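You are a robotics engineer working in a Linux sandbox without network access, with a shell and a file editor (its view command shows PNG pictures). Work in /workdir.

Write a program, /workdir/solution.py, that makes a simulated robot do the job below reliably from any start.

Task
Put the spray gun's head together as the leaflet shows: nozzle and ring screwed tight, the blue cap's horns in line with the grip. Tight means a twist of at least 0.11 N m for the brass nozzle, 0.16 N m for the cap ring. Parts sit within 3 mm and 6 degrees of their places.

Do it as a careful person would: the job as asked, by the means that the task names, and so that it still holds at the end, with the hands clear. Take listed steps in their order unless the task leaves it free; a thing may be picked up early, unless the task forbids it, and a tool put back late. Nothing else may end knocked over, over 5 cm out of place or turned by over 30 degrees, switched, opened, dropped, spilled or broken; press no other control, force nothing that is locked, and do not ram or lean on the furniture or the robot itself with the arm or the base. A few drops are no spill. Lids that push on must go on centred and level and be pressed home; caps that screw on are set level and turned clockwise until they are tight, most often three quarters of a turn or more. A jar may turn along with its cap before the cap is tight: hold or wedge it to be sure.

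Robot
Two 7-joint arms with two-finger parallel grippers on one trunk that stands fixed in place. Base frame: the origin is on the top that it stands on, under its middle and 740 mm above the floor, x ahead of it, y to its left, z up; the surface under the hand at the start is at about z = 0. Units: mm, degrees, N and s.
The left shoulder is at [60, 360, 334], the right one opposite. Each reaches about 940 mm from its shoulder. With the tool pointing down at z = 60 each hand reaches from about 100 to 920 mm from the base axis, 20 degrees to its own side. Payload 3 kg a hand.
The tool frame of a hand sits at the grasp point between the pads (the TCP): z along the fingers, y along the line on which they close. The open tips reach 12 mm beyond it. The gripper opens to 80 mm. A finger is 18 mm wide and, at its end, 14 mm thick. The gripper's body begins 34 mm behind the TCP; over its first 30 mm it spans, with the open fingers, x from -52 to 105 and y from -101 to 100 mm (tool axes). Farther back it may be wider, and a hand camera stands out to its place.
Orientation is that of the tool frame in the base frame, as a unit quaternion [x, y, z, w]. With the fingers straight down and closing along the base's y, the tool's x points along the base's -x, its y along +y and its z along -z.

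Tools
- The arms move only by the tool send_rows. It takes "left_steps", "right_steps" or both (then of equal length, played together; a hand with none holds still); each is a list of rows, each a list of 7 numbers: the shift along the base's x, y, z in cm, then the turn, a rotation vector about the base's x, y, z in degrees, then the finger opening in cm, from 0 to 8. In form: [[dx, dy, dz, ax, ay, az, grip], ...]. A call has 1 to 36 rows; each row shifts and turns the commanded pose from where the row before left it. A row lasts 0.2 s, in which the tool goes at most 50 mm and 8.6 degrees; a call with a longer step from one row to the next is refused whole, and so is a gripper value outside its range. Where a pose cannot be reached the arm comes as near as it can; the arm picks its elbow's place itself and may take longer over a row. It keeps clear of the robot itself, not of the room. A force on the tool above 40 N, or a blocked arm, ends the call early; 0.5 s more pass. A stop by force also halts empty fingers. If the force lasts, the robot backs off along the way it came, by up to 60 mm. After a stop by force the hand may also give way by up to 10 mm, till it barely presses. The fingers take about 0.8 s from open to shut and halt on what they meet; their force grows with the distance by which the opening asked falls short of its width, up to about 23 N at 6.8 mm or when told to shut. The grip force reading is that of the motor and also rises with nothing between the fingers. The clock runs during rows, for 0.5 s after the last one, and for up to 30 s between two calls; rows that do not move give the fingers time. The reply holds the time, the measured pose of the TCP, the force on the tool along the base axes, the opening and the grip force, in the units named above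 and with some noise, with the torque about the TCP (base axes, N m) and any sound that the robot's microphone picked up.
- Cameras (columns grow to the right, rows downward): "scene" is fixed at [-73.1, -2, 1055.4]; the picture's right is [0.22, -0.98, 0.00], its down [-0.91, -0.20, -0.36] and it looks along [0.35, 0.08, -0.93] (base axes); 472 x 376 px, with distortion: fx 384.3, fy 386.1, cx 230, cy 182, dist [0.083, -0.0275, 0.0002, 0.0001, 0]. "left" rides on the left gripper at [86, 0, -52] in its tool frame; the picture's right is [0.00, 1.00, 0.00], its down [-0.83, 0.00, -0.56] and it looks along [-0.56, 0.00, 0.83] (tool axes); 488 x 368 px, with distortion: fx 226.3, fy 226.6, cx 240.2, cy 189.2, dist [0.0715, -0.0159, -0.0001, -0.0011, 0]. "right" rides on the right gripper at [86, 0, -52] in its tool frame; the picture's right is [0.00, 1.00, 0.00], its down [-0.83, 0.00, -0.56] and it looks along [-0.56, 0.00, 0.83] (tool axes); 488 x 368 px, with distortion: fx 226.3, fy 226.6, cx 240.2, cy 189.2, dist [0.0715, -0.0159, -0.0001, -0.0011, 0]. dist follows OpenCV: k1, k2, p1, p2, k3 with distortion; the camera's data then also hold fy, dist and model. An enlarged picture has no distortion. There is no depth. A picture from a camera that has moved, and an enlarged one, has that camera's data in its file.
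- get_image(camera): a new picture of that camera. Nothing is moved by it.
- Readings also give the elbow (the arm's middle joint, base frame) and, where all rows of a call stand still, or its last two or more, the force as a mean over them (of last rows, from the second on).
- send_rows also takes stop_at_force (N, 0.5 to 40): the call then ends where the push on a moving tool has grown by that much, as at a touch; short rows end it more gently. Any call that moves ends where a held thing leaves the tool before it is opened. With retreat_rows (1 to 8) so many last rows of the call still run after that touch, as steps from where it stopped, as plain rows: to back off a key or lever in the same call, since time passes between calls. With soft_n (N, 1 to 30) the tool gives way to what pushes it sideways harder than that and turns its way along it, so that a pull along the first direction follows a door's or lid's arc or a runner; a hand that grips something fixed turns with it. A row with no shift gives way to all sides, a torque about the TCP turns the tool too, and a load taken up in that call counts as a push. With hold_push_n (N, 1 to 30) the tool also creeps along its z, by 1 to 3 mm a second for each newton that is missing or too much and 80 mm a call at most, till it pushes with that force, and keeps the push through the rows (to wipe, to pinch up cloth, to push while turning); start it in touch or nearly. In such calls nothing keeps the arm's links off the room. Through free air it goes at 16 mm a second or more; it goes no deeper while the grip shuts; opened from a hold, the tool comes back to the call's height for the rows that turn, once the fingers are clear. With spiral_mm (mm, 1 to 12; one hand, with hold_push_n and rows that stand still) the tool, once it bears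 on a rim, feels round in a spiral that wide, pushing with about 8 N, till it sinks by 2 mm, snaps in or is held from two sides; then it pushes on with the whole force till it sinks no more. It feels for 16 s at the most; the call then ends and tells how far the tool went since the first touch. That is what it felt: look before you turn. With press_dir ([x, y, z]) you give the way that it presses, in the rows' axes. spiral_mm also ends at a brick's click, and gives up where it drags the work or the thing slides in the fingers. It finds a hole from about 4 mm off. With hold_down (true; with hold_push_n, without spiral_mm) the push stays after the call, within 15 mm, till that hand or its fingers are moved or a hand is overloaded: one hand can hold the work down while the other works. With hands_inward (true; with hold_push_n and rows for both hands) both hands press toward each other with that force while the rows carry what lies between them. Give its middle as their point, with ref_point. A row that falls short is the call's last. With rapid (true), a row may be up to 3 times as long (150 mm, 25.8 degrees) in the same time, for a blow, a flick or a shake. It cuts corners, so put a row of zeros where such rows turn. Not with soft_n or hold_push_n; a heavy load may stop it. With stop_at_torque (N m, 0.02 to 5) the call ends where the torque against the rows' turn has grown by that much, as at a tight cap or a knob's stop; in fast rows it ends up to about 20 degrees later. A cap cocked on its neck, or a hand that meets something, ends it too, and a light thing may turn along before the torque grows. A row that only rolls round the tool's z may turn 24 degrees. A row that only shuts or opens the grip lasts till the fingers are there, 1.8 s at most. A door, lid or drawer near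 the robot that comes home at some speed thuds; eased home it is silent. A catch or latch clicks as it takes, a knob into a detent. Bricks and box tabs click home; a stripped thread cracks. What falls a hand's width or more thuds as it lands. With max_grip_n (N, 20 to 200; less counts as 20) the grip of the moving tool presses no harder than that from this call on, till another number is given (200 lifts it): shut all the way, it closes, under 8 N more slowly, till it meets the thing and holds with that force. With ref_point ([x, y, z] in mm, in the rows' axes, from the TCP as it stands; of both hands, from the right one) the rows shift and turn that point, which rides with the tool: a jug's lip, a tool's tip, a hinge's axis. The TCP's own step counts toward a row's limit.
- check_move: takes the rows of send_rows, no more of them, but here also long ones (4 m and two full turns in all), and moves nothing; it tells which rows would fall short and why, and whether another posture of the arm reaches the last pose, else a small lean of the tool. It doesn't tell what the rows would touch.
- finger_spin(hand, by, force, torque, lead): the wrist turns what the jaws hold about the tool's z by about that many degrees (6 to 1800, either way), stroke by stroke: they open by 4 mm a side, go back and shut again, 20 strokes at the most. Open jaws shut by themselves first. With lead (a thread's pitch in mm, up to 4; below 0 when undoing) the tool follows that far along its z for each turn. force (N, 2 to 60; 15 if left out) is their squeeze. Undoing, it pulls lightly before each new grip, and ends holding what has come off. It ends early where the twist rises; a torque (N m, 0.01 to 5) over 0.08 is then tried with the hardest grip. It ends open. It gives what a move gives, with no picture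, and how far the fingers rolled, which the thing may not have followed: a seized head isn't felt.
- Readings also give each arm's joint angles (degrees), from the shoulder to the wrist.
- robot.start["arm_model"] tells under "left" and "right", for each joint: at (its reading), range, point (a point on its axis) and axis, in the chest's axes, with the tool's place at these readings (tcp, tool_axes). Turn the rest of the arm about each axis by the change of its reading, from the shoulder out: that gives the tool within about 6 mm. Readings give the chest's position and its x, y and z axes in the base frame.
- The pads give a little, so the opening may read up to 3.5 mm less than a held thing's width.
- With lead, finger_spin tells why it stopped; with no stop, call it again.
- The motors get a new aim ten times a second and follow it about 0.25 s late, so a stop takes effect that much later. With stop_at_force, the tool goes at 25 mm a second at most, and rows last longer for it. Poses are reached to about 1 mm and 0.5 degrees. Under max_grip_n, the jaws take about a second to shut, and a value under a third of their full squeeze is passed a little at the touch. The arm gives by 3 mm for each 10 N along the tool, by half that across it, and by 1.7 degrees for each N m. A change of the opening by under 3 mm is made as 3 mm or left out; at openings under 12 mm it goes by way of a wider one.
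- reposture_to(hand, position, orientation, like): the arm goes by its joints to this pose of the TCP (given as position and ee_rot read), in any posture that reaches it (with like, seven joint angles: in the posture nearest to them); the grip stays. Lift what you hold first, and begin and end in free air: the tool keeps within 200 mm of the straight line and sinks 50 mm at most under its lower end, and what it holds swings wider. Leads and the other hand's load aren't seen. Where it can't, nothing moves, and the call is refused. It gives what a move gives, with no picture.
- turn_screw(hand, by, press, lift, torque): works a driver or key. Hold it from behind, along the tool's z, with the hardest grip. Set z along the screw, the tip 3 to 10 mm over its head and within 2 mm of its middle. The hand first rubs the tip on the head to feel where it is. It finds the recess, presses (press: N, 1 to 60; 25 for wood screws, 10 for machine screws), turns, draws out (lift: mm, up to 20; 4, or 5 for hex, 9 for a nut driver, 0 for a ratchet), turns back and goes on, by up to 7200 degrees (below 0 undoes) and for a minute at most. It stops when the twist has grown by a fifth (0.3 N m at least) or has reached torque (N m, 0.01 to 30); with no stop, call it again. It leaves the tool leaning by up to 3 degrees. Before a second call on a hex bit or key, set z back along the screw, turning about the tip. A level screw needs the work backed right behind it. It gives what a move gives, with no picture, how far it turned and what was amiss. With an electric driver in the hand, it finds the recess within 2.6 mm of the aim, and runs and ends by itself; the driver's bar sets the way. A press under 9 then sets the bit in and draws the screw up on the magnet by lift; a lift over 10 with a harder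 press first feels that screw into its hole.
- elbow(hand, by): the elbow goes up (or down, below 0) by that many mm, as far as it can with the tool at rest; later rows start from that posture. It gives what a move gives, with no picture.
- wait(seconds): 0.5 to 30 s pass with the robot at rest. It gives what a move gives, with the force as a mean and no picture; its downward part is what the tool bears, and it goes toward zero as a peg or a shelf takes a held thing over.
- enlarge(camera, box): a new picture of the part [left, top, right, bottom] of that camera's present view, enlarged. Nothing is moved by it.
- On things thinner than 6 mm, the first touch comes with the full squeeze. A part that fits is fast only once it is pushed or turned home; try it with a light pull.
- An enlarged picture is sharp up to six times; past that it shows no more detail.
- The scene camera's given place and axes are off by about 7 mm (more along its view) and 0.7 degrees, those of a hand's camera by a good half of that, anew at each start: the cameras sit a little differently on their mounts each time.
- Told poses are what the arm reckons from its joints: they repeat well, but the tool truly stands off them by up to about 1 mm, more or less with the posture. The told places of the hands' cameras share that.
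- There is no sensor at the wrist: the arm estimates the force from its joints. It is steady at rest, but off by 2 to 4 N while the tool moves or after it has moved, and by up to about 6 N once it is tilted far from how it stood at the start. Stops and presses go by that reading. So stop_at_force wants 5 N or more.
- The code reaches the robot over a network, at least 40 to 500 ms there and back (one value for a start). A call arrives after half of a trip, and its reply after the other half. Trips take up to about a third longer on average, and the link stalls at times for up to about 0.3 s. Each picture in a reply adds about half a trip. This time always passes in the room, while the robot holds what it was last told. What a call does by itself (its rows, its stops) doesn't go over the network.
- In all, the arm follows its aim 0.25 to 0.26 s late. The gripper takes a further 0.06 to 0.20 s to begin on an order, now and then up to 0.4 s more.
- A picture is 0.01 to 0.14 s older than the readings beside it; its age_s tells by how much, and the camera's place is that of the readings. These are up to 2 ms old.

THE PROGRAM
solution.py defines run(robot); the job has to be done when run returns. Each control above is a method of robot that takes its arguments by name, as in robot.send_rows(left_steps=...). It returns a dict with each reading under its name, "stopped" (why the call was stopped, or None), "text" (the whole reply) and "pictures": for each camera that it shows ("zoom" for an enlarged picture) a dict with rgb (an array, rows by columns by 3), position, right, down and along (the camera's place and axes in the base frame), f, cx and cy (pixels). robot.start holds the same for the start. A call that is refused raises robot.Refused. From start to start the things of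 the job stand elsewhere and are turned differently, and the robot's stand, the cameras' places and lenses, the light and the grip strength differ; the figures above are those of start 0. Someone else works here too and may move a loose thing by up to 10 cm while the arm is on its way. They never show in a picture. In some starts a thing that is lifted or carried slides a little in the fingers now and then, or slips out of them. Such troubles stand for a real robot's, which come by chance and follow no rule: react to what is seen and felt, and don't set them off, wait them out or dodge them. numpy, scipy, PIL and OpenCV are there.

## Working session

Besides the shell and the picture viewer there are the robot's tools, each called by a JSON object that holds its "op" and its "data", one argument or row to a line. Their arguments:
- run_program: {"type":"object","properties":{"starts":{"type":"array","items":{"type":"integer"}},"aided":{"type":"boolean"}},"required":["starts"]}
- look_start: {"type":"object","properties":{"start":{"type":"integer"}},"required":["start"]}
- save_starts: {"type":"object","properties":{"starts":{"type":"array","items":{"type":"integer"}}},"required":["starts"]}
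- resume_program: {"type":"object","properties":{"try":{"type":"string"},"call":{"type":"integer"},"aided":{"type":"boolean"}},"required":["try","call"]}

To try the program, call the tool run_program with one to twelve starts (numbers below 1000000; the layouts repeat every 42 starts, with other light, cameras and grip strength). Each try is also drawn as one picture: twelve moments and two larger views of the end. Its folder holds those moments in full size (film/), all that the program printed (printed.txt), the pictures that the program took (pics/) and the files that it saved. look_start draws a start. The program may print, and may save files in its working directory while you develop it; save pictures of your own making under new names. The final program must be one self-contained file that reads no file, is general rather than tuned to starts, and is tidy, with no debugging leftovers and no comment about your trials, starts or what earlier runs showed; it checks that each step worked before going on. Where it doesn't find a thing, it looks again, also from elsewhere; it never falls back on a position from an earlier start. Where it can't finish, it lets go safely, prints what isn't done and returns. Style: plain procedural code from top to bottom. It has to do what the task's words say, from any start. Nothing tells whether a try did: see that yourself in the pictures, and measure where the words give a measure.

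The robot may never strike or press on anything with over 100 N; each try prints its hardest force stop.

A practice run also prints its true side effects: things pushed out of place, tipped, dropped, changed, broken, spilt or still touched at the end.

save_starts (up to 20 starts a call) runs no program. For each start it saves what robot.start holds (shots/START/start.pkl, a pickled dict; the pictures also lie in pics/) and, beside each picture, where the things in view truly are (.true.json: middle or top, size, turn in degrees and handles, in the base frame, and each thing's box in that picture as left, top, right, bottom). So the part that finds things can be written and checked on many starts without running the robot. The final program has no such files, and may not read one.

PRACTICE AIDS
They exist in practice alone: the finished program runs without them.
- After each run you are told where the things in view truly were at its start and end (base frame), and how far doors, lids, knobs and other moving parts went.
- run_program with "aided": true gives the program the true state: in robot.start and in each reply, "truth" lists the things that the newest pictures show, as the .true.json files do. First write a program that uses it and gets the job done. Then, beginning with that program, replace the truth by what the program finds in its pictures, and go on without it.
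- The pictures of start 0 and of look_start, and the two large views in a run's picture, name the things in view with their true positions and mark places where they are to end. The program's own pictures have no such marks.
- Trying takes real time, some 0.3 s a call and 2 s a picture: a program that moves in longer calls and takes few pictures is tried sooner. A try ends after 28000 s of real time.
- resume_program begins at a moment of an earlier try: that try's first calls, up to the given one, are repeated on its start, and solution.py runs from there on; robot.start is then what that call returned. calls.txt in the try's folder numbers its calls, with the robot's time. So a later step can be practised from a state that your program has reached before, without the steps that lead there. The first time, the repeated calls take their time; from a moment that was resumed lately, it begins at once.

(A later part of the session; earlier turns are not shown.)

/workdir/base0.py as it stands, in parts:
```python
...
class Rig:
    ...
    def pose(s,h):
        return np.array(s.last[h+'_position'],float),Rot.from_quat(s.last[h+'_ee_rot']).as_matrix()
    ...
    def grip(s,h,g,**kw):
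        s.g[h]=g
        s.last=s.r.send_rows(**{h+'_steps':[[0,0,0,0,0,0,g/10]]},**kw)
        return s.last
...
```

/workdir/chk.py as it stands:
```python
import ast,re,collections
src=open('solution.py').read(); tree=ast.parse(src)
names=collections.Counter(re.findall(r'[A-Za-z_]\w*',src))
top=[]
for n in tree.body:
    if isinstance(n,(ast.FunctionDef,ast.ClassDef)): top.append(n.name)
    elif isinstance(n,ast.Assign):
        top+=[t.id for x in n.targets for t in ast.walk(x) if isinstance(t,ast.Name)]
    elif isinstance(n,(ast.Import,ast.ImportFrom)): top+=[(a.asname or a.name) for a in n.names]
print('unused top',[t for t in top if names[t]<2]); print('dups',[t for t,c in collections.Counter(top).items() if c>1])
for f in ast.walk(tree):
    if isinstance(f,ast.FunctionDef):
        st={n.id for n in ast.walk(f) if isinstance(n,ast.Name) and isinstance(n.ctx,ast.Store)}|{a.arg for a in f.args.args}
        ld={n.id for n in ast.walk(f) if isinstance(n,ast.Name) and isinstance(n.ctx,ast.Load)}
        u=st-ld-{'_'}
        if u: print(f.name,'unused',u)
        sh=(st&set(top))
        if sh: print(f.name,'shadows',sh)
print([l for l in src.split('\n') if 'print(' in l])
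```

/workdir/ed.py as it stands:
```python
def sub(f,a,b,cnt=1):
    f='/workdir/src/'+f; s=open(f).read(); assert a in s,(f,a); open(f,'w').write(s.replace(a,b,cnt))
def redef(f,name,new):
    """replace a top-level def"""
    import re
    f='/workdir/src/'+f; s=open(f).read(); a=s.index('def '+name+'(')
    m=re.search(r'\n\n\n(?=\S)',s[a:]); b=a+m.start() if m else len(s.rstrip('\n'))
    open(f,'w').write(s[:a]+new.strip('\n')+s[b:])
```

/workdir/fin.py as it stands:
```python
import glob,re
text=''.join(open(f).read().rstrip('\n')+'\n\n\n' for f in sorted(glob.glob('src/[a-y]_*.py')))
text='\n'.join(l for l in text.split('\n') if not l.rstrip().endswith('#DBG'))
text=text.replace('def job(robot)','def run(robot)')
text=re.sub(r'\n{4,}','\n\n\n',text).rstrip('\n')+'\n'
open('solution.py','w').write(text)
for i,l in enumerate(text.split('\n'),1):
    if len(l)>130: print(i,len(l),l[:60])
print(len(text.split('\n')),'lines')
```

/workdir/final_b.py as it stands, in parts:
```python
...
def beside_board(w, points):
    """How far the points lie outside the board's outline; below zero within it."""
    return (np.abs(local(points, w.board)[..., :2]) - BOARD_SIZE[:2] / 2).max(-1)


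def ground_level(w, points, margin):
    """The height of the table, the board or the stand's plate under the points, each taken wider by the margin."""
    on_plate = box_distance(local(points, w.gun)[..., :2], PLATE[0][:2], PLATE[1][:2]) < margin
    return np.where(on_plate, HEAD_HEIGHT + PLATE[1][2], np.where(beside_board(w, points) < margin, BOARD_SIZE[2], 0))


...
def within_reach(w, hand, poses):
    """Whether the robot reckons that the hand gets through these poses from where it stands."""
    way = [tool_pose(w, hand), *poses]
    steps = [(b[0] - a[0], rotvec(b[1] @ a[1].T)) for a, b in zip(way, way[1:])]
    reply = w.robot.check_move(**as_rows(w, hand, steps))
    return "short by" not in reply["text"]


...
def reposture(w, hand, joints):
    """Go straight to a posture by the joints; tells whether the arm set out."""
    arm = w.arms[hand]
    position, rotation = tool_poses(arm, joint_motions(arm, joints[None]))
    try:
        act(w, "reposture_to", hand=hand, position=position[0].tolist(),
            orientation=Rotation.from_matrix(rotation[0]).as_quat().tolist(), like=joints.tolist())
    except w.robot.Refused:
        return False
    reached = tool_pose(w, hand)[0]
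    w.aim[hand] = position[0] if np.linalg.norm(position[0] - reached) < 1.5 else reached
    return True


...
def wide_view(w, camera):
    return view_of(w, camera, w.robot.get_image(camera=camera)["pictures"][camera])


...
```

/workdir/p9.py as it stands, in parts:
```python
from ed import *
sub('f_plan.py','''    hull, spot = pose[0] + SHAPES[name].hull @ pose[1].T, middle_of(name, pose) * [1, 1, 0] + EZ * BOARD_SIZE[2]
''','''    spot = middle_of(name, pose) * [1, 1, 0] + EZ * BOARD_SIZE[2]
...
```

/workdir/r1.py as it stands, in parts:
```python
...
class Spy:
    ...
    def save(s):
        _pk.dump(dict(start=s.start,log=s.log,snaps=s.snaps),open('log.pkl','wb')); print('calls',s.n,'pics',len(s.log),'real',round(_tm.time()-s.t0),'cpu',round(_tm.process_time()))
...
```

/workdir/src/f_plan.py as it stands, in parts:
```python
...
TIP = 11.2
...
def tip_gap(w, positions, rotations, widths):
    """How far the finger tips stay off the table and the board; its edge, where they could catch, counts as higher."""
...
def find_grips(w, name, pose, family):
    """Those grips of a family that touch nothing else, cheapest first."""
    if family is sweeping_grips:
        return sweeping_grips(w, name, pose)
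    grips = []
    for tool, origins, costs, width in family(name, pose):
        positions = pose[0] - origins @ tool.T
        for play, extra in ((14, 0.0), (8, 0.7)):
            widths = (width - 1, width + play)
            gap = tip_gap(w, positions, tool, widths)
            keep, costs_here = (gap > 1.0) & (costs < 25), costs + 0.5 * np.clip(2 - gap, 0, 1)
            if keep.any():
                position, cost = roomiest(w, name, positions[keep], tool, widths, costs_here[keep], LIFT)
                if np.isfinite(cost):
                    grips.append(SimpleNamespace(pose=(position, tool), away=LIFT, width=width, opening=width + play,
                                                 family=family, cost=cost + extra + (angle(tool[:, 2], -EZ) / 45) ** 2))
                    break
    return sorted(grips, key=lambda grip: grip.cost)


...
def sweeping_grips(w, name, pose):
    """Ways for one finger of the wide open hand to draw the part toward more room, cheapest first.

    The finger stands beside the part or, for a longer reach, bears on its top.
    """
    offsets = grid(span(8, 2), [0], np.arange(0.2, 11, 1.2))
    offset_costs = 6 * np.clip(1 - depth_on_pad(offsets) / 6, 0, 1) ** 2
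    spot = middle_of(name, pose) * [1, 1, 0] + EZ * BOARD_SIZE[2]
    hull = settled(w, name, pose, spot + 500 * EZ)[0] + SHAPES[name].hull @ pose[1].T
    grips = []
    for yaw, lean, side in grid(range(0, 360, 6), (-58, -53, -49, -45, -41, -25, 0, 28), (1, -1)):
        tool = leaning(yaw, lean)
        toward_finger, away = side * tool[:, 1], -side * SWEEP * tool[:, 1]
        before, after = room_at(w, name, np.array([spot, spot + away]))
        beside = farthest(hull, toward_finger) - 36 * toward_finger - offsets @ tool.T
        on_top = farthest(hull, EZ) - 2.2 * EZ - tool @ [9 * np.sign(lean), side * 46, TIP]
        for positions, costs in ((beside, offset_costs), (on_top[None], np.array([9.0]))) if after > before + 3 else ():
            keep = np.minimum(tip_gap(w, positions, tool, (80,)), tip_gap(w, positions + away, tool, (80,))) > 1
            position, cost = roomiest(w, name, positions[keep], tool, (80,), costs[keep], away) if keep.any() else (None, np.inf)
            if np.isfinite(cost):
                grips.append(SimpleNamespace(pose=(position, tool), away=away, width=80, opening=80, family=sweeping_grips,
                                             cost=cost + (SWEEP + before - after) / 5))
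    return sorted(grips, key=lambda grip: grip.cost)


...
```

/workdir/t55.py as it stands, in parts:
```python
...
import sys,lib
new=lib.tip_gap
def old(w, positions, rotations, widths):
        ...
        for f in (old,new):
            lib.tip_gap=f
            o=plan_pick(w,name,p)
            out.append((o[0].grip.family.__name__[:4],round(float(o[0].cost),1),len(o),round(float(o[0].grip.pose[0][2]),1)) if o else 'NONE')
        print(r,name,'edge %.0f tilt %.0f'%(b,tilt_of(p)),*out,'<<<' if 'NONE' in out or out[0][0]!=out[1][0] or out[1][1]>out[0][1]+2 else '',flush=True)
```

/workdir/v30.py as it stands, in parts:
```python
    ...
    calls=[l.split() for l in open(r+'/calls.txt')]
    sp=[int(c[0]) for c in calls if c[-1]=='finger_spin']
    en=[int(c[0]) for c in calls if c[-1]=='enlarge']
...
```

```bash
cd /workdir && cp src_051/f_plan.py src/f_plan.py && python3 - <<'E'
from ed import sub,redef
redef('f_plan.py','tip_gap','''def tip_gaps(w, positions, rotations, widths):
    """How far the finger tips stay off the table and the board, and how far over the board's edge, where they could catch."""
    x, y, z = np.meshgrid([-9, -4.5, 0, 4.5, 9], np.arange(min(widths) / 2, max(widths) / 2 + 15.9, 2), [TIP, 5, -2])
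    points = np.c_[x.ravel(), np.minimum(y.ravel(), max(widths) / 2 + 14), z.ravel()]
    points = np.vstack([points, points * [1, -1, 1]]) @ np.swapaxes(rotations, -1, -2) + positions[..., None, :]
    gaps = points[..., 2] - ground_level(w, points, 1.5)
    return gaps.min(-1), np.where(np.abs(beside_board(w, points)) < 1.5, gaps, np.inf).min(-1)
''')
sub('f_plan.py','''            gap = tip_gap(w, positions, tool, widths)
            keep, costs_here = (gap > 1.0) & (costs < 25), costs + 0.5 * np.clip(2 - gap, 0, 1)
''','''            gap, edge_gap = tip_gaps(w, positions, tool, widths)
            keep = (gap > 1.0) & (costs < 25)
            costs_here = costs + 0.5 * np.clip(2 - gap, 0, 1) + 1.2 * np.clip(2.5 - edge_gap, 0, 1.5)
''')
sub('f_plan.py','''np.minimum(tip_gap(w, positions, tool, (80,)), tip_gap(w, positions + away, tool, (80,))) > 1''','''np.minimum(tip_gaps(w, positions, tool, (80,))[0], tip_gaps(w, positions + away, tool, (80,))[0]) > 1''')
E
grep -n "tip_gap" src/*.py; diff src_051/f_plan.py src/f_plan.py
python3 - <<'E'
s=open('/workdir/t55.py').read()
a=s.index('new=lib.tip_gap'); b=s.index('runs=[')
s=s[:a]+'new=lib.tip_gaps\nold=lambda *a:(new(*a)[0],np.inf)\n'+s[b:]
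s=s.replace('lib.tip_gap=f','lib.tip_gaps=f').replace("round(float(o[0].grip.pose[0][2]),1))","round(float(new(w,o[0].grip.pose[0][None],o[0].grip.pose[1],(o[0].grip.width-1,o[0].grip.opening))[1][0]),1))")
open('/workdir/t55.py','w').write(s)
E
(OMP_NUM_THREADS=1 timeout 570 python3 t55.py 0 > a.txt 2>&1 & OMP_NUM_THREADS=1 timeout 570 python3 t55.py 1 > b.txt 2>&1; wait); cat a.txt b.txt | wc -l; grep -h "<<<\|skip\|Error" a.txt b.txt; python3 - <<'E'
import re,numpy as np
g=[]
for l in open('/workdir/a.txt').readlines()+open('/workdir/b.txt').readlines():
    m=re.findall(r"\('\w+', [\d.]+, \d+, ([\w.]+)\)",l)
    if len(m)==2: g.append([float(x) for x in m])
g=np.array(g)
for t in (1.5,2,2.4): print(t,(g<t).sum(0),len(g))
E
```

```text
src/f_plan.py:50:def tip_gaps(w, positions, rotations, widths):
src/f_plan.py:175:            gap, edge_gap = tip_gaps(w, positions, tool, widths)
src/f_plan.py:212:            keep = np.minimum(tip_gaps(w, positions, tool, (80,))[0], tip_gaps(w, positions + away, tool, (80,))[0]) > 1
50,51c50,51
< def tip_gap(w, positions, rotations, widths):
<     """How far the finger tips stay off the table and, with some margin sideways, off the board."""
---
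> def tip_gaps(w, positions, rotations, widths):
>     """How far the finger tips stay off the table and the board, and how far over the board's edge, where they could catch."""
55c55,56
<     return (points[..., 2] - ground_level(w, points, 1.5)).min(-1)
---
>     gaps = points[..., 2] - ground_level(w, points, 1.5)
>     return gaps.min(-1), np.where(np.abs(beside_board(w, points)) < 1.5, gaps, np.inf).min(-1)
174,175c175,177
<             gap = tip_gap(w, positions, tool, widths)
<             keep, costs_here = (gap > 1.0) & (costs < 25), costs + 0.5 * np.clip(2 - gap, 0, 1)
---
>             gap, edge_gap = tip_gaps(w, positions, tool, widths)
>             keep = (gap > 1.0) & (costs < 25)
>             costs_here = costs + 0.5 * np.clip(2 - gap, 0, 1) + 1.2 * np.clip(2.5 - edge_gap, 0, 1.5)
210c212
<             keep = np.minimum(tip_gap(w, positions, tool, (80,)), tip_gap(w, positions + away, tool, (80,))) > 1
---
>             keep = np.minimum(tip_gaps(w, positions, tool, (80,))[0], tip_gaps(w, positions + away, tool, (80,))[0]) > 1
150
1.5 [29  8] 150
2 [38 10] 150
2.4 [48 16] 150
```

```bash
cd /workdir && python3 fin.py && python3 chk.py && python3 -m py_compile solution.py && cp solution.py final_c.py && cp -r src src_054
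```

```text
2174 lines
unused top ['run']
dups []
['            print(f"The {name}: {setback}. Beginning again.")', '        print("The head is together: nozzle and ring are tight, and the horns are in line with the grip.")', '        print(f"Stopping: {trouble}. Not done: {\', \'.join(to_do)}.")']
```

{"op": "run_program", "data": {
  "starts": [230,231,232,233,234,235,236,237,238,239,240,241],
  "aided": false
}}

```text
start 230: the program ran to its end; ended at 590 s after 259 calls; force stops 0; side effects: none; picture: runs/054_start230/film.png
truly, at the start (base frame, mm): nozzle seal middle [171.0, 152.0, 5.0], turned 144.0 degrees; air baffle middle [228.0, 235.0, 14.0], turned -110.0 degrees; air cap middle [225.0, -184.0, 27.0], turned -53.0 degrees; brass nozzle middle [224.0, -271.0, 18.0], turned -159.0 degrees; cap ring middle [302.0, -298.0, 16.0], turned -156.0 degrees; spray gun leaflet middle [571.0, 50.0, 133.0], turned -87.0 degrees; spray gun middle [310.0, 13.0, 93.0], turned -90.0 degrees
truly, at the end (base frame, mm): nozzle seal middle [310.0, -5.0, 153.0], turned 162.0 degrees; air baffle middle [310.0, -5.0, 154.0], turned -120.0 degrees; air cap middle [309.0, -4.0, 176.0], turned -89.0 degrees; brass nozzle middle [310.0, -5.0, 170.0], turned -167.0 degrees; cap ring middle [310.0, -5.0, 154.0], turned 163.0 degrees
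The head is together: nozzle and ring are tight, and the horns are in line with the grip.

start 231: the program ran to its end; ended at 746 s after 298 calls; force stops 1, the hardest at 40 N; side effects: none; picture: runs/054_start231/film.png
truly, at the start (base frame, mm): nozzle seal middle [209.0, 330.0, 10.0], turned -164.0 degrees; air baffle middle [286.0, 393.0, 14.0], turned 7.0 degrees; air cap middle [196.0, -100.0, 18.0], turned -84.0 degrees; brass nozzle middle [199.0, -32.0, 9.0], turned 127.0 degrees; cap ring middle [379.0, -15.0, 20.0], turned -143.0 degrees; spray gun leaflet middle [595.0, 161.0, 133.0], turned -86.0 degrees; spray gun middle [310.0, 163.0, 93.0], turned -90.0 degrees; spray gun work board middle [330.0, 150.0, 5.0], turned -90.0 degrees
truly, at the end (base frame, mm): air cap middle [309.0, 145.0, 176.0], turned 89.0 degrees; brass nozzle middle [309.0, 145.0, 170.0], turned -99.0 degrees; cap ring middle [309.0, 145.0, 154.0], turned -104.0 degrees
The seal: the fingers did not get round it. Beginning again.
The head is together: nozzle and ring are tight, and the horns are in line with the grip.

start 232: the program ran to its end; ended at 459 s after 201 calls; force stops 0; side effects: none; picture: runs/054_start232/film.png
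truly, at the start (base frame, mm): nozzle seal middle [141.0, 135.0, 5.0], turned -104.0 degrees; air baffle middle [448.0, 137.0, 13.0], turned -87.0 degrees; air cap middle [414.0, -103.0, 27.0], turned -110.0 degrees; brass nozzle middle [212.0, -51.0, 18.0], turned -89.0 degrees; cap ring middle [403.0, -242.0, 20.0], turned 77.0 degrees; spray gun leaflet middle [604.0, 4.0, 133.0], turned -83.0 degrees
truly, at the end (base frame, mm): air cap middle [310.0, -6.0, 176.0], turned -91.0 degrees; brass nozzle middle [310.0, -5.0, 170.0], turned -109.0 degrees; cap ring middle [310.0, -5.0, 154.0], turned 87.0 degrees
The head is together: nozzle and ring are tight, and the horns are in line with the grip.

start 233: the program ran to its end; ended at 684 s after 265 calls; force stops 0; side effects: none; picture: runs/054_start233/film.png
truly, at the start (base frame, mm): nozzle seal middle [229.0, 202.0, 14.0], turned -112.0 degrees; air baffle middle [254.0, 286.0, 11.0], turned -66.0 degrees; air cap middle [397.0, -310.0, 18.0], turned -99.0 degrees; brass nozzle middle [206.0, 57.0, 9.0], turned 19.0 degrees; cap ring middle [418.0, 92.0, 20.0], turned -81.0 degrees; spray gun leaflet middle [620.0, 41.0, 133.0], turned -92.0 degrees; spray gun middle [310.0, 13.0, 93.0], turned -90.0 degrees; spray gun work board middle [330.0, 0.0, 5.0], turned -90.0 degrees
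truly, at the end (base frame, mm): air cap middle [309.0, -5.0, 176.0], turned -90.0 degrees; brass nozzle middle [309.0, -5.0, 170.0], turned 1.0 degrees; cap ring middle [309.0, -5.0, 154.0], turned -24.0 degrees
The seal: it is not where it was seen. Beginning again.
The nozzle: it has slipped out of the fingers. Beginning again.
The head is together: nozzle and ring are tight, and the horns are in line with the grip.

start 234: the program ran to its end; ended at 975 s after 387 calls; force stops 0; side effects: none; picture: runs/054_start234/film.png
truly, at the start (base frame, mm): nozzle seal middle [157.0, -198.0, 9.0], turned 91.0 degrees; air baffle middle [221.0, -64.0, 11.0], turned -117.0 degrees; air cap middle [364.0, -541.0, 27.0], turned 34.0 degrees; brass nozzle middle [346.0, -309.0, 18.0], turned -155.0 degrees; cap ring middle [282.0, -642.0, 17.0], turned 18.0 degrees; spray gun leaflet middle [561.0, -347.0, 133.0], turned -89.0 degrees; spray gun middle [260.0, -337.0, 93.0], turned -90.0 degrees; spray gun work board middle [280.0, -350.0, 5.0], turned -90.0 degrees
truly, at the end (base frame, mm): nozzle seal middle [259.0, -355.0, 153.0], turned -106.0 degrees; air baffle middle [260.0, -355.0, 154.0], turned 30.0 degrees; air cap middle [259.0, -355.0, 176.0], turned -92.0 degrees; brass nozzle middle [260.0, -355.0, 170.0], turned -107.0 degrees; cap ring middle [260.0, -355.0, 154.0], turned 138.0 degrees
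The seal: it has slipped out of the fingers. Beginning again.
The head is together: nozzle and ring are tight, and the horns are in line with the grip.

start 235: the program ran to its end; ended at 555 s after 211 calls; force stops 0; side effects: none; picture: runs/054_start235/film.png
truly, at the start (base frame, mm): air baffle middle [209.0, 266.0, 11.0], turned -27.0 degrees; air cap middle [335.0, -176.0, 27.0], turned 99.0 degrees; cap ring middle [418.0, -55.0, 20.0], turned -165.0 degrees; spray gun leaflet middle [570.0, -29.0, 133.0], turned -89.0 degrees
truly, at the end (base frame, mm): air cap middle [310.0, -5.0, 176.0], turned 89.0 degrees; brass nozzle middle [309.0, -5.0, 170.0], turned -82.0 degrees; cap ring middle [309.0, -5.0, 154.0], turned -178.0 degrees
The head is together: nozzle and ring are tight, and the horns are in line with the grip.

start 236: the program ran to its end; ended at 519 s after 202 calls; force stops 0; side effects: none; picture: runs/054_start236/film.png
truly, at the start (base frame, mm): nozzle seal middle [226.0, 265.0, 14.0], turned -84.0 degrees; air baffle middle [376.0, 312.0, 14.0], turned 37.0 degrees; air cap middle [371.0, -80.0, 27.0], turned -144.0 degrees; brass nozzle middle [157.0, -193.0, 10.0], turned 142.0 degrees; cap ring middle [169.0, -40.0, 20.0], turned -21.0 degrees; spray gun leaflet middle [546.0, 6.0, 133.0], turned -93.0 degrees; spray gun middle [260.0, 63.0, 93.0], turned -90.0 degrees
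truly, at the end (base frame, mm): air baffle middle [260.0, 44.0, 154.0], turned 37.0 degrees; air cap middle [259.0, 44.0, 176.0], turned -91.0 degrees; brass nozzle middle [260.0, 45.0, 170.0], turned -94.0 degrees; cap ring middle [260.0, 45.0, 154.0], turned -8.0 degrees
The head is together: nozzle and ring are tight, and the horns are in line with the grip.

start 237: the program ran to its end; ended at 676 s after 261 calls; force stops 0; side effects: none; picture: runs/054_start237/film.png
truly, at the start (base frame, mm): nozzle seal middle [284.0, 287.0, 14.0], turned -95.0 degrees; air baffle middle [418.0, 262.0, 14.0], turned 117.0 degrees; air cap middle [197.0, 118.0, 22.0], turned 104.0 degrees; brass nozzle middle [196.0, 187.0, 9.0], turned -44.0 degrees; cap ring middle [283.0, -156.0, 20.0], turned 36.0 degrees; spray gun leaflet middle [580.0, 51.0, 133.0], turned -93.0 degrees
truly, at the end (base frame, mm): nozzle seal middle [309.0, 95.0, 153.0], turned -154.0 degrees; air baffle middle [309.0, 95.0, 154.0], turned 125.0 degrees; air cap middle [309.0, 95.0, 176.0], turned 89.0 degrees; brass nozzle middle [310.0, 95.0, 170.0], turned -147.0 degrees; cap ring middle [310.0, 95.0, 154.0], turned 18.0 degrees
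The seal: the fingers did not get round it. Beginning again.
The head is together: nozzle and ring are tight, and the horns are in line with the grip.

start 238: the program ran to its end; ended at 573 s after 250 calls; force stops 0; side effects: none; picture: runs/054_start238/film.png
truly, at the start (base frame, mm): nozzle seal middle [195.0, 143.0, 5.0], turned -70.0 degrees; air baffle middle [351.0, 324.0, 14.0], turned 113.0 degrees; air cap middle [405.0, 135.0, 27.0], turned 33.0 degrees; brass nozzle middle [203.0, 16.0, 9.0], turned 172.0 degrees; cap ring middle [399.0, -235.0, 19.0], turned 160.0 degrees; spray gun leaflet middle [580.0, 23.0, 133.0], turned -87.0 degrees; spray gun middle [310.0, 63.0, 93.0], turned -90.0 degrees
truly, at the end (base frame, mm): air baffle middle [310.0, 46.0, 154.0], turned 143.0 degrees; air cap middle [310.0, 45.0, 176.0], turned 90.0 degrees; brass nozzle middle [310.0, 45.0, 170.0], turned -35.0 degrees; cap ring middle [310.0, 45.0, 154.0], turned -162.0 degrees
The nozzle: it is not where it was seen. Beginning again.
The cap: it has slipped out of the fingers. Beginning again.
The head is together: nozzle and ring are tight, and the horns are in line with the grip.

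start 239: the program ran to its end; ended at 764 s after 279 calls; force stops 0; side effects: none; picture: runs/054_start239/film.png
truly, at the start (base frame, mm): nozzle seal middle [75.0, 189.0, 5.0], turned -156.0 degrees; air baffle middle [258.0, 231.0, 14.0], turned 0.0 degrees; air cap middle [383.0, 171.0, 27.0], turned -51.0 degrees; brass nozzle middle [164.0, -209.0, 18.0], turned -113.0 degrees; cap ring middle [292.0, -153.0, 20.0], turned 61.0 degrees; spray gun leaflet middle [539.0, 95.0, 133.0], turned -86.0 degrees
truly, at the end (base frame, mm): air baffle middle [259.0, 45.0, 154.0], turned -39.0 degrees; air cap middle [260.0, 45.0, 176.0], turned 90.0 degrees; brass nozzle middle [260.0, 46.0, 170.0], turned 86.0 degrees; cap ring middle [260.0, 46.0, 154.0], turned 63.0 degrees
The cap: it has slipped out of the fingers. Beginning again.
The head is together: nozzle and ring are tight, and the horns are in line with the grip.

start 240: the program ran to its end; ended at 571 s after 209 calls; force stops 0; side effects: none; picture: runs/054_start240/film.png
truly, at the start (base frame, mm): nozzle seal middle [191.0, 217.0, 5.0], turned -21.0 degrees; air baffle middle [442.0, 241.0, 14.0], turned -155.0 degrees; air cap middle [262.0, -237.0, 27.0], turned -150.0 degrees; brass nozzle middle [202.0, -274.0, 9.0], turned -15.0 degrees; cap ring middle [331.0, -285.0, 18.0], turned -167.0 degrees; spray gun leaflet middle [606.0, -51.0, 133.0], turned -91.0 degrees; spray gun middle [310.0, 13.0, 93.0], turned -90.0 degrees
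truly, at the end (base frame, mm): nozzle seal middle [310.0, -5.0, 153.0], turned 14.0 degrees; air baffle middle [309.0, -5.0, 154.0], turned 121.0 degrees; air cap middle [310.0, -5.0, 176.0], turned -89.0 degrees; brass nozzle middle [310.0, -5.0, 170.0], turned -67.0 degrees; cap ring middle [310.0, -5.0, 154.0], turned -77.0 degrees
The head is together: nozzle and ring are tight, and the horns are in line with the grip.

start 241: the program ran to its end; ended at 671 s after 259 calls; force stops 1, the hardest at 40 N; side effects: none; picture: runs/054_start241/film.png
truly, at the start (base frame, mm): nozzle seal middle [159.0, 213.0, 10.0], turned 27.0 degrees; air baffle middle [155.0, 77.0, 10.0], turned -36.0 degrees; air cap middle [257.0, -208.0, 27.0], turned -25.0 degrees; brass nozzle middle [198.0, -148.0, 18.0], turned 35.0 degrees; cap ring middle [219.0, -274.0, 20.0], turned 116.0 degrees; spray gun leaflet middle [531.0, -11.0, 133.0], turned -85.0 degrees; spray gun middle [260.0, 13.0, 93.0], turned -90.0 degrees
truly, at the end (base frame, mm): nozzle seal middle [260.0, -6.0, 153.0], turned 96.0 degrees; air baffle middle [259.0, -6.0, 154.0], turned -168.0 degrees; air cap middle [260.0, -6.0, 176.0], turned -92.0 degrees; brass nozzle middle [260.0, -5.0, 170.0], turned 123.0 degrees; cap ring middle [260.0, -5.0, 154.0], turned -121.0 degrees
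The seal: it is not where it was seen. Beginning again.
The nozzle: the fingers did not get round it. Beginning again.
The head is together: nozzle and ring are tight, and the horns are in line with the grip.
```

```bash
cd /workdir && for s in 231 241; do awk '{printf "%s:%.1f:%s ", $1,$2-t,$4; t=$2} END{print ""}' runs/054_start$s/calls.txt | sed 's/send_rows/sr/g; s/enlarge/z/g; s/reposture_to/R/g; s/check_move/ck/g; s/get_image/im/g' | grep -o "[0-9]*:[0-9.]*:ck\( [0-9]*:[0-9.]*:\(sr\|wait\|ck\)\)*" ; echo; done
```

```text
25:7.8:ck 26:1.6:sr 27:3.4:sr 28:1.1:sr 29:1.6:sr
54:1.2:ck 55:0.8:sr 56:2.7:sr 57:1.2:sr 58:1.2:sr 59:2.8:sr
74:5.6:ck 75:0.9:sr 76:2.6:sr 77:2.5:sr 78:2.8:sr
84:11.2:ck 85:0.9:sr 86:2.6:sr 87:1.1:sr 88:1.6:sr
101:1.7:ck 102:0.8:sr 103:2.6:sr 104:1.3:sr 105:1.6:sr
124:5.1:ck 125:0.8:sr 126:2.7:sr 127:1.0:sr 128:1.7:sr
141:3.5:ck 142:1.0:sr 143:3.4:sr 144:1.0:sr 145:1.6:sr
159:1.0:ck 160:0.9:sr 161:2.6:sr 162:1.0:sr 163:1.6:sr
200:8.3:ck 201:1.0:sr 202:2.6:sr 203:1.7:sr 204:1.7:sr
217:1.6:ck 218:0.9:sr 219:2.6:sr 220:1.5:sr 221:1.6:sr
241:4.7:ck 242:0.8:sr 243:2.6:sr 244:1.3:sr 245:1.6:sr
265:1.9:ck 266:0.8:sr 267:2.6:sr 268:2.0:sr 269:1.6:sr

38:6.7:ck 39:0.9:sr 40:2.6:sr 41:2.5:sr 42:2.9:sr
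48:1.7:ck 49:0.8:sr 50:2.6:sr 51:1.1:sr 52:1.6:sr
73:6.6:ck 74:1.6:sr 75:2.7:sr 76:1.3:sr 77:1.4:sr 78:2.7:sr
95:7.5:ck 96:0.9:sr 97:3.4:sr 98:1.2:sr 99:1.7:sr
116:4.6:ck 117:1.1:sr 118:2.6:sr 119:1.2:sr 120:1.7:sr
133:1.6:ck 134:0.9:sr 135:2.6:sr 136:1.2:sr 137:1.7:sr
176:1.2:ck 177:1.6:sr 178:2.7:sr 179:1.3:sr 180:1.6:sr
202:5.0:ck 203:1.6:sr 204:2.6:sr 205:1.2:sr 206:1.7:sr
226:1.6:ck 227:0.9:sr 228:2.6:sr 229:1.5:sr 230:1.7:sr
```

```bash
cd /workdir && cat > solution.py <<'E'
def run(robot):
    print("\n".join(l for l in robot.start["text"].split("\n") if l.startswith(("stop","left_p","left_e","left_wi","left_m","right_p","right_e","right_wi","right_m"))))
    for h in ("left","right"):
        robot.get_image(camera=h)
E
```

```text
(no output)
```

{"op": "resume_program", "data": {
  "try": "054_start231",
  "call": 57,
  "aided": true
}}

```text
start 231: the program ran to its end; ended at 111 s after 2 calls; force stops 1, the hardest at 40 N; side effects: none; picture: runs/055_start231/film.png
truly, at the start (base frame, mm): nozzle seal middle [209.0, 330.0, 10.0], turned -164.0 degrees; air baffle middle [286.0, 393.0, 14.0], turned 7.0 degrees; air cap middle [196.0, -100.0, 18.0], turned -84.0 degrees; brass nozzle middle [199.0, -32.0, 9.0], turned 127.0 degrees; cap ring middle [379.0, -15.0, 20.0], turned -143.0 degrees; spray gun leaflet middle [595.0, 161.0, 133.0], turned -86.0 degrees; spray gun middle [310.0, 163.0, 93.0], turned -90.0 degrees; spray gun work board middle [330.0, 150.0, 5.0], turned -90.0 degrees
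truly, at the end (base frame, mm): nozzle seal middle [327.0, 10.0, 14.0], turned 165.0 degrees; air baffle middle [286.0, 393.0, 14.0], turned 7.0 degrees; air cap middle [196.0, -100.0, 18.0], turned -84.0 degrees; brass nozzle middle [199.0, -32.0, 9.0], turned 127.0 degrees; cap ring middle [379.0, -15.0, 20.0], turned -143.0 degrees; spray gun work board middle [330.0, 150.0, 5.0], turned -90.0 degrees; spray gun middle [310.0, 163.0, 93.0], turned -90.0 degrees; spray gun leaflet middle [595.0, 161.0, 133.0], turned -86.0 degrees
left_position: [382.5, 388.2, 537.7]
left_ee_rot: [0.301, 0.954, 0.0, -0.001]
left_mean force: [-0.01, -0.22, -2.17]
left_width: 80.0
left_elbow: [-79.0, 351.9, 628.8]
right_position: [332.7, -88.1, 21.2]
right_ee_rot: [0.793, 0.609, 0.001, 0.0]
right_mean force: [-2.51, -1.49, -2.76]
right_width: 0.0
right_elbow: [61.9, -134.9, 571.0]
stops so far: 1, the hardest at 40 N
```

{"op": "resume_program", "data": {
  "try": "054_start241",
  "call": 76,
  "aided": true
}}

```text
start 241: the program ran to its end; ended at 161 s after 2 calls; force stops 0; side effects: none; picture: runs/056_start241/film.png
truly, at the start (base frame, mm): nozzle seal middle [159.0, 213.0, 10.0], turned 27.0 degrees; air baffle middle [155.0, 77.0, 10.0], turned -36.0 degrees; air cap middle [257.0, -208.0, 27.0], turned -25.0 degrees; brass nozzle middle [198.0, -148.0, 18.0], turned 35.0 degrees; cap ring middle [219.0, -274.0, 20.0], turned 116.0 degrees; spray gun leaflet middle [531.0, -11.0, 133.0], turned -85.0 degrees; spray gun middle [260.0, 13.0, 93.0], turned -90.0 degrees
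truly, at the end (base frame, mm): nozzle seal middle [260.0, -5.0, 154.0], turned 96.0 degrees; air baffle middle [155.0, 77.0, 10.0], turned -37.0 degrees; air cap middle [257.0, -208.0, 27.0], turned -25.0 degrees; brass nozzle middle [198.0, -132.0, 18.0], turned -30.0 degrees; cap ring middle [219.0, -274.0, 20.0], turned 116.0 degrees; spray gun work board middle [280.0, 0.0, 5.0], turned -90.0 degrees; spray gun middle [260.0, 13.0, 93.0], turned -90.0 degrees; spray gun leaflet middle [531.0, -11.0, 133.0], turned -85.0 degrees
left_position: [193.2, -153.5, 23.6]
left_ee_rot: [-0.609, 0.793, 0.001, 0.001]
left_mean force: [-0.54, 0.35, 1.49]
left_width: 0.0
left_elbow: [216.0, 166.1, 546.1]
right_position: [382.2, -387.7, 537.7]
right_ee_rot: [-0.301, 0.954, -0.001, 0.0]
right_mean force: [-1.32, -0.95, 0.56]
right_width: 28.8
right_elbow: [-80.0, -351.0, 629.0]
```

```bash
cd /workdir && cp final_c.py solution.py; python3 - <<'E'
import glob
from PIL import Image
M=Image.new('RGB',(976,736))
for i,r in enumerate(('055','056')):
    for k,h in enumerate(('left','right')):
        M.paste(Image.open(sorted(glob.glob(f'runs/{r}_*/pics/*_{h}.png'))[-1]),(488*k,368*i))
M.save('v.png')
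E
```

```text
(no output)
```

View /workdir/v.png

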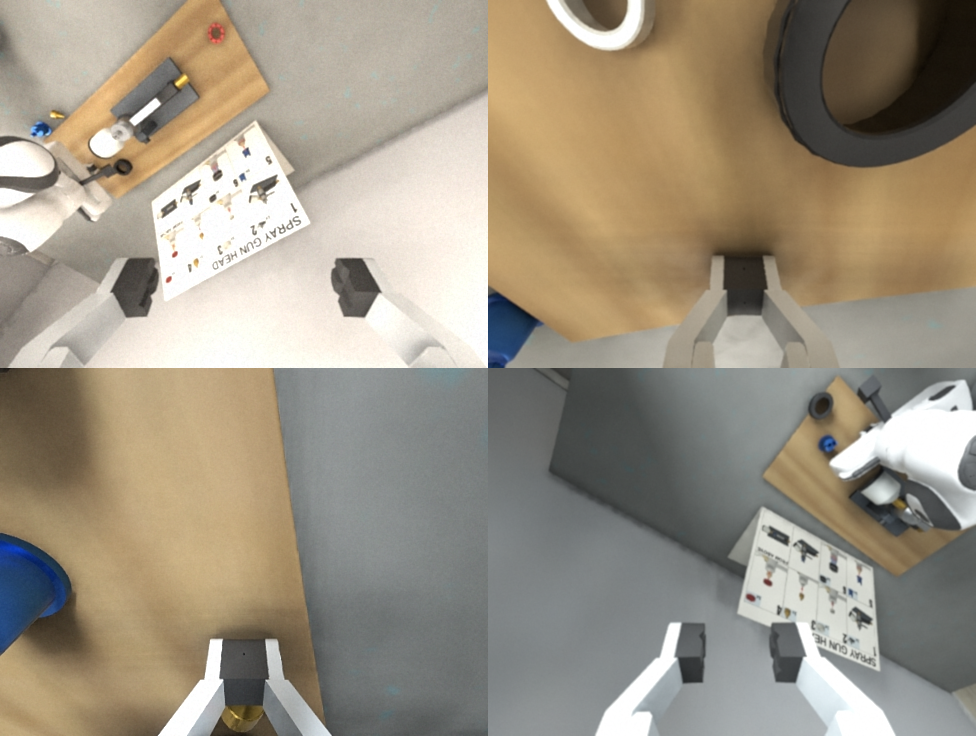

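```bash
cd /workdir && f(){ awk -v a=$2 -v b=$3 '{if($1>=a&&$1<=b)printf "%s:%.1f:%s ", $1,$2-t,$4; t=$2} END{print ""}' runs/054_start$1/calls.txt | sed 's/send_rows/sr/g; s/enlarge/z/g; s/reposture_to/R/g; s/check_move/ck/g; s/get_image/im/g; s/finger_spin/FS/g'; }; f 231 18 57; f 241 77 259; cat > solution.py <<'E'
def run(robot):
    print(robot.start["stopped"], [(robot.start[h+"_position"],robot.start[h+"_width"]) for h in ("left","right")])
    for h in ("left","right"):
        robot.get_image(camera=h)
E
```

```text
18:0.7:z 19:4.4:z 20:16.6:R 21:1.5:sr 22:2.0:R 23:3.5:R 24:0.1:z 25:7.8:ck 26:1.6:sr 27:3.4:sr 28:1.1:sr 29:1.6:sr 30:0.1:z 31:7.4:sr 32:4.2:sr 33:3.0:sr 34:1.7:R 35:2.0:R 36:1.7:R 37:2.2:R 38:1.5:R 39:1.1:wait 40:1.4:R 41:2.0:sr 42:1.7:R 43:1.4:R 44:0.1:z 45:2.9:sr 46:1.0:sr 47:1.2:wait 48:1.4:sr 49:0.2:z 50:5.2:R 51:3.2:R 52:2.3:R 53:0.2:z 54:1.2:ck 55:0.8:sr 56:2.7:sr 57:1.2:sr 
77:1.4:sr 78:2.7:sr 79:2.9:R 80:3.2:R 81:2.4:R 82:2.7:R 83:0.2:im 84:0.2:z 85:0.8:z 86:0.6:z 87:3.7:z 88:13.5:R 89:2.1:R 90:4.3:R 91:2.7:R 92:2.2:R 93:1.2:R 94:0.2:z 95:7.5:ck 96:0.9:sr 97:3.4:sr 98:1.2:sr 99:1.7:sr 100:0.1:z 101:17.2:R 102:1.7:R 103:1.8:R 104:1.8:R 105:1.8:R 106:0.2:z 107:2.9:sr 108:1.1:sr 109:1.2:wait 110:1.4:sr 111:0.2:z 112:6.2:sr 113:1.6:R 114:1.4:R 115:0.1:z 116:4.6:ck 117:1.1:sr 118:2.6:sr 119:1.2:sr 120:1.7:sr 121:0.1:z 122:6.4:R 123:3.3:R 124:0.3:z 125:2.9:sr 126:1.1:sr 127:1.1:wait 128:1.4:sr 129:0.2:z 130:3.1:R 131:1.5:R 132:0.1:z 133:1.6:ck 134:0.9:sr 135:2.6:sr 136:1.2:sr 137:1.7:sr 138:0.1:z 139:2.5:R 140:0.2:z 141:2.0:sr 142:0.1:z 143:1.4:sr 144:1.9:sr 145:1.2:wait 146:6.8:sr 147:1.1:wait 148:1.1:sr 149:1.2:sr 150:0.2:z 151:1.0:sr 152:2.0:sr 153:60.2:FS 154:0.9:sr 155:1.2:sr 156:0.2:z 157:1.0:sr 158:2.0:sr 159:23.4:FS 160:0.8:sr 161:1.3:sr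 162:0.1:z 163:1.0:sr 164:2.0:sr 165:12.7:FS 166:0.8:sr 167:1.3:sr 168:0.1:z 169:3.5:R 170:2.8:R 171:1.0:sr 172:3.2:R 173:2.0:R 174:1.7:R 175:0.2:z 176:1.2:ck 177:1.6:sr 178:2.7:sr 179:1.3:sr 180:1.6:sr 181:0.1:z 182:1.6:R 183:2.0:R 184:1.8:R 185:0.1:z 186:1.9:sr 187:0.2:z 188:1.4:sr 189:3.0:sr 190:1.2:wait 191:1.0:sr 192:1.2:sr 193:0.2:z 194:4.0:R 195:1.8:R 196:1.8:R 197:1.0:sr 198:3.0:R 199:2.7:R 200:1.5:R 201:0.1:z 202:5.0:ck 203:1.6:sr 204:2.6:sr 205:1.2:sr 206:1.7:sr 207:0.1:z 208:1.7:R 209:2.8:R 210:0.2:z 211:2.1:sr 212:0.1:z 213:1.7:sr 214:2.1:sr 215:1.2:wait 216:3.5:sr 217:1.2:wait 218:1.0:sr 219:1.2:sr 220:0.2:z 221:3.7:R 222:1.1:sr 223:2.0:R 224:2.2:R 225:0.2:z 226:1.6:ck 227:0.9:sr 228:2.6:sr 229:1.5:sr 230:1.7:sr 231:0.1:z 232:2.4:R 233:2.1:R 234:0.2:z 235:2.3:sr 236:0.1:z 237:1.7:sr 238:3.6:sr 239:1.1:wait 240:1.5:sr 241:1.2:sr 242:0.1:z 243:1.5:sr 244:2.5:sr 245:78.0:FS 246:1.1:sr 247:1.4:sr 248:0.2:z 249:1.4:sr 250:2.8:sr 251:13.3:FS 252:1.1:sr 253:1.4:sr 254:0.2:z 255:2.0:sr 256:0.1:z 257:4.0:sr 258:2.2:R 259:2.1:R 
```

{"op": "resume_program", "data": {
  "try": "054_start231",
  "call": 28
}}

```text
start 231: the program ran to its end; ended at 56 s after 2 calls; force stops 0; side effects: gun seal is still touched; picture: runs/057_start231/film.png
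truly, at the start (base frame, mm): nozzle seal middle [209.0, 330.0, 10.0], turned -164.0 degrees; air baffle middle [286.0, 393.0, 14.0], turned 7.0 degrees; air cap middle [196.0, -100.0, 18.0], turned -84.0 degrees; brass nozzle middle [199.0, -32.0, 9.0], turned 127.0 degrees; cap ring middle [379.0, -15.0, 20.0], turned -143.0 degrees; spray gun leaflet middle [595.0, 161.0, 133.0], turned -86.0 degrees; spray gun middle [310.0, 163.0, 93.0], turned -90.0 degrees; spray gun work board middle [330.0, 150.0, 5.0], turned -90.0 degrees
truly, at the end (base frame, mm): nozzle seal middle [209.0, 330.0, 10.0], turned -164.0 degrees; air cap middle [196.0, -100.0, 18.0], turned -84.0 degrees; brass nozzle middle [199.0, -32.0, 9.0], turned 127.0 degrees; cap ring middle [379.0, -15.0, 20.0], turned -143.0 degrees; spray gun middle [310.0, 163.0, 93.0], turned -90.0 degrees; spray gun work board middle [330.0, 150.0, 5.0], turned -90.0 degrees; spray gun leaflet middle [595.0, 161.0, 133.0], turned -86.0 degrees
None [([381.7, 388.3, 537.7], 80.0), ([201.7, 330.7, 19.3], 17.2)]
```

{"op": "resume_program", "data": {
  "try": "054_start241",
  "call": 98
}}

```text
start 241: the program ran to its end; ended at 221 s after 2 calls; force stops 1, the hardest at 40 N; side effects: gun nozzle is still touched; picture: runs/058_start241/film.png
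truly, at the start (base frame, mm): nozzle seal middle [159.0, 213.0, 10.0], turned 27.0 degrees; air baffle middle [155.0, 77.0, 10.0], turned -36.0 degrees; air cap middle [257.0, -208.0, 27.0], turned -25.0 degrees; brass nozzle middle [198.0, -148.0, 18.0], turned 35.0 degrees; cap ring middle [219.0, -274.0, 20.0], turned 116.0 degrees; spray gun leaflet middle [531.0, -11.0, 133.0], turned -85.0 degrees; spray gun middle [260.0, 13.0, 93.0], turned -90.0 degrees
truly, at the end (base frame, mm): nozzle seal middle [260.0, -5.0, 154.0], turned 96.0 degrees; air baffle middle [155.0, 77.0, 10.0], turned -37.0 degrees; air cap middle [257.0, -208.0, 27.0], turned -25.0 degrees; brass nozzle middle [199.0, -133.0, 18.0], turned -12.0 degrees; cap ring middle [219.0, -274.0, 20.0], turned 116.0 degrees; spray gun middle [260.0, 13.0, 93.0], turned -90.0 degrees; spray gun work board middle [280.0, 0.0, 5.0], turned -90.0 degrees; spray gun leaflet middle [531.0, -11.0, 133.0], turned -85.0 degrees
stopped in row 1 (left hand): the force on the tool passed its limit at 40 N (the readings are from after the stop); the commanded pose is now the measured one [([190.9, -130.7, 25.1], 23.1), ([299.9, -560.6, 457.5], 28.8)]
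```

```bash
cd /workdir && cp final_c.py solution.py
```

```text
(no output)
```

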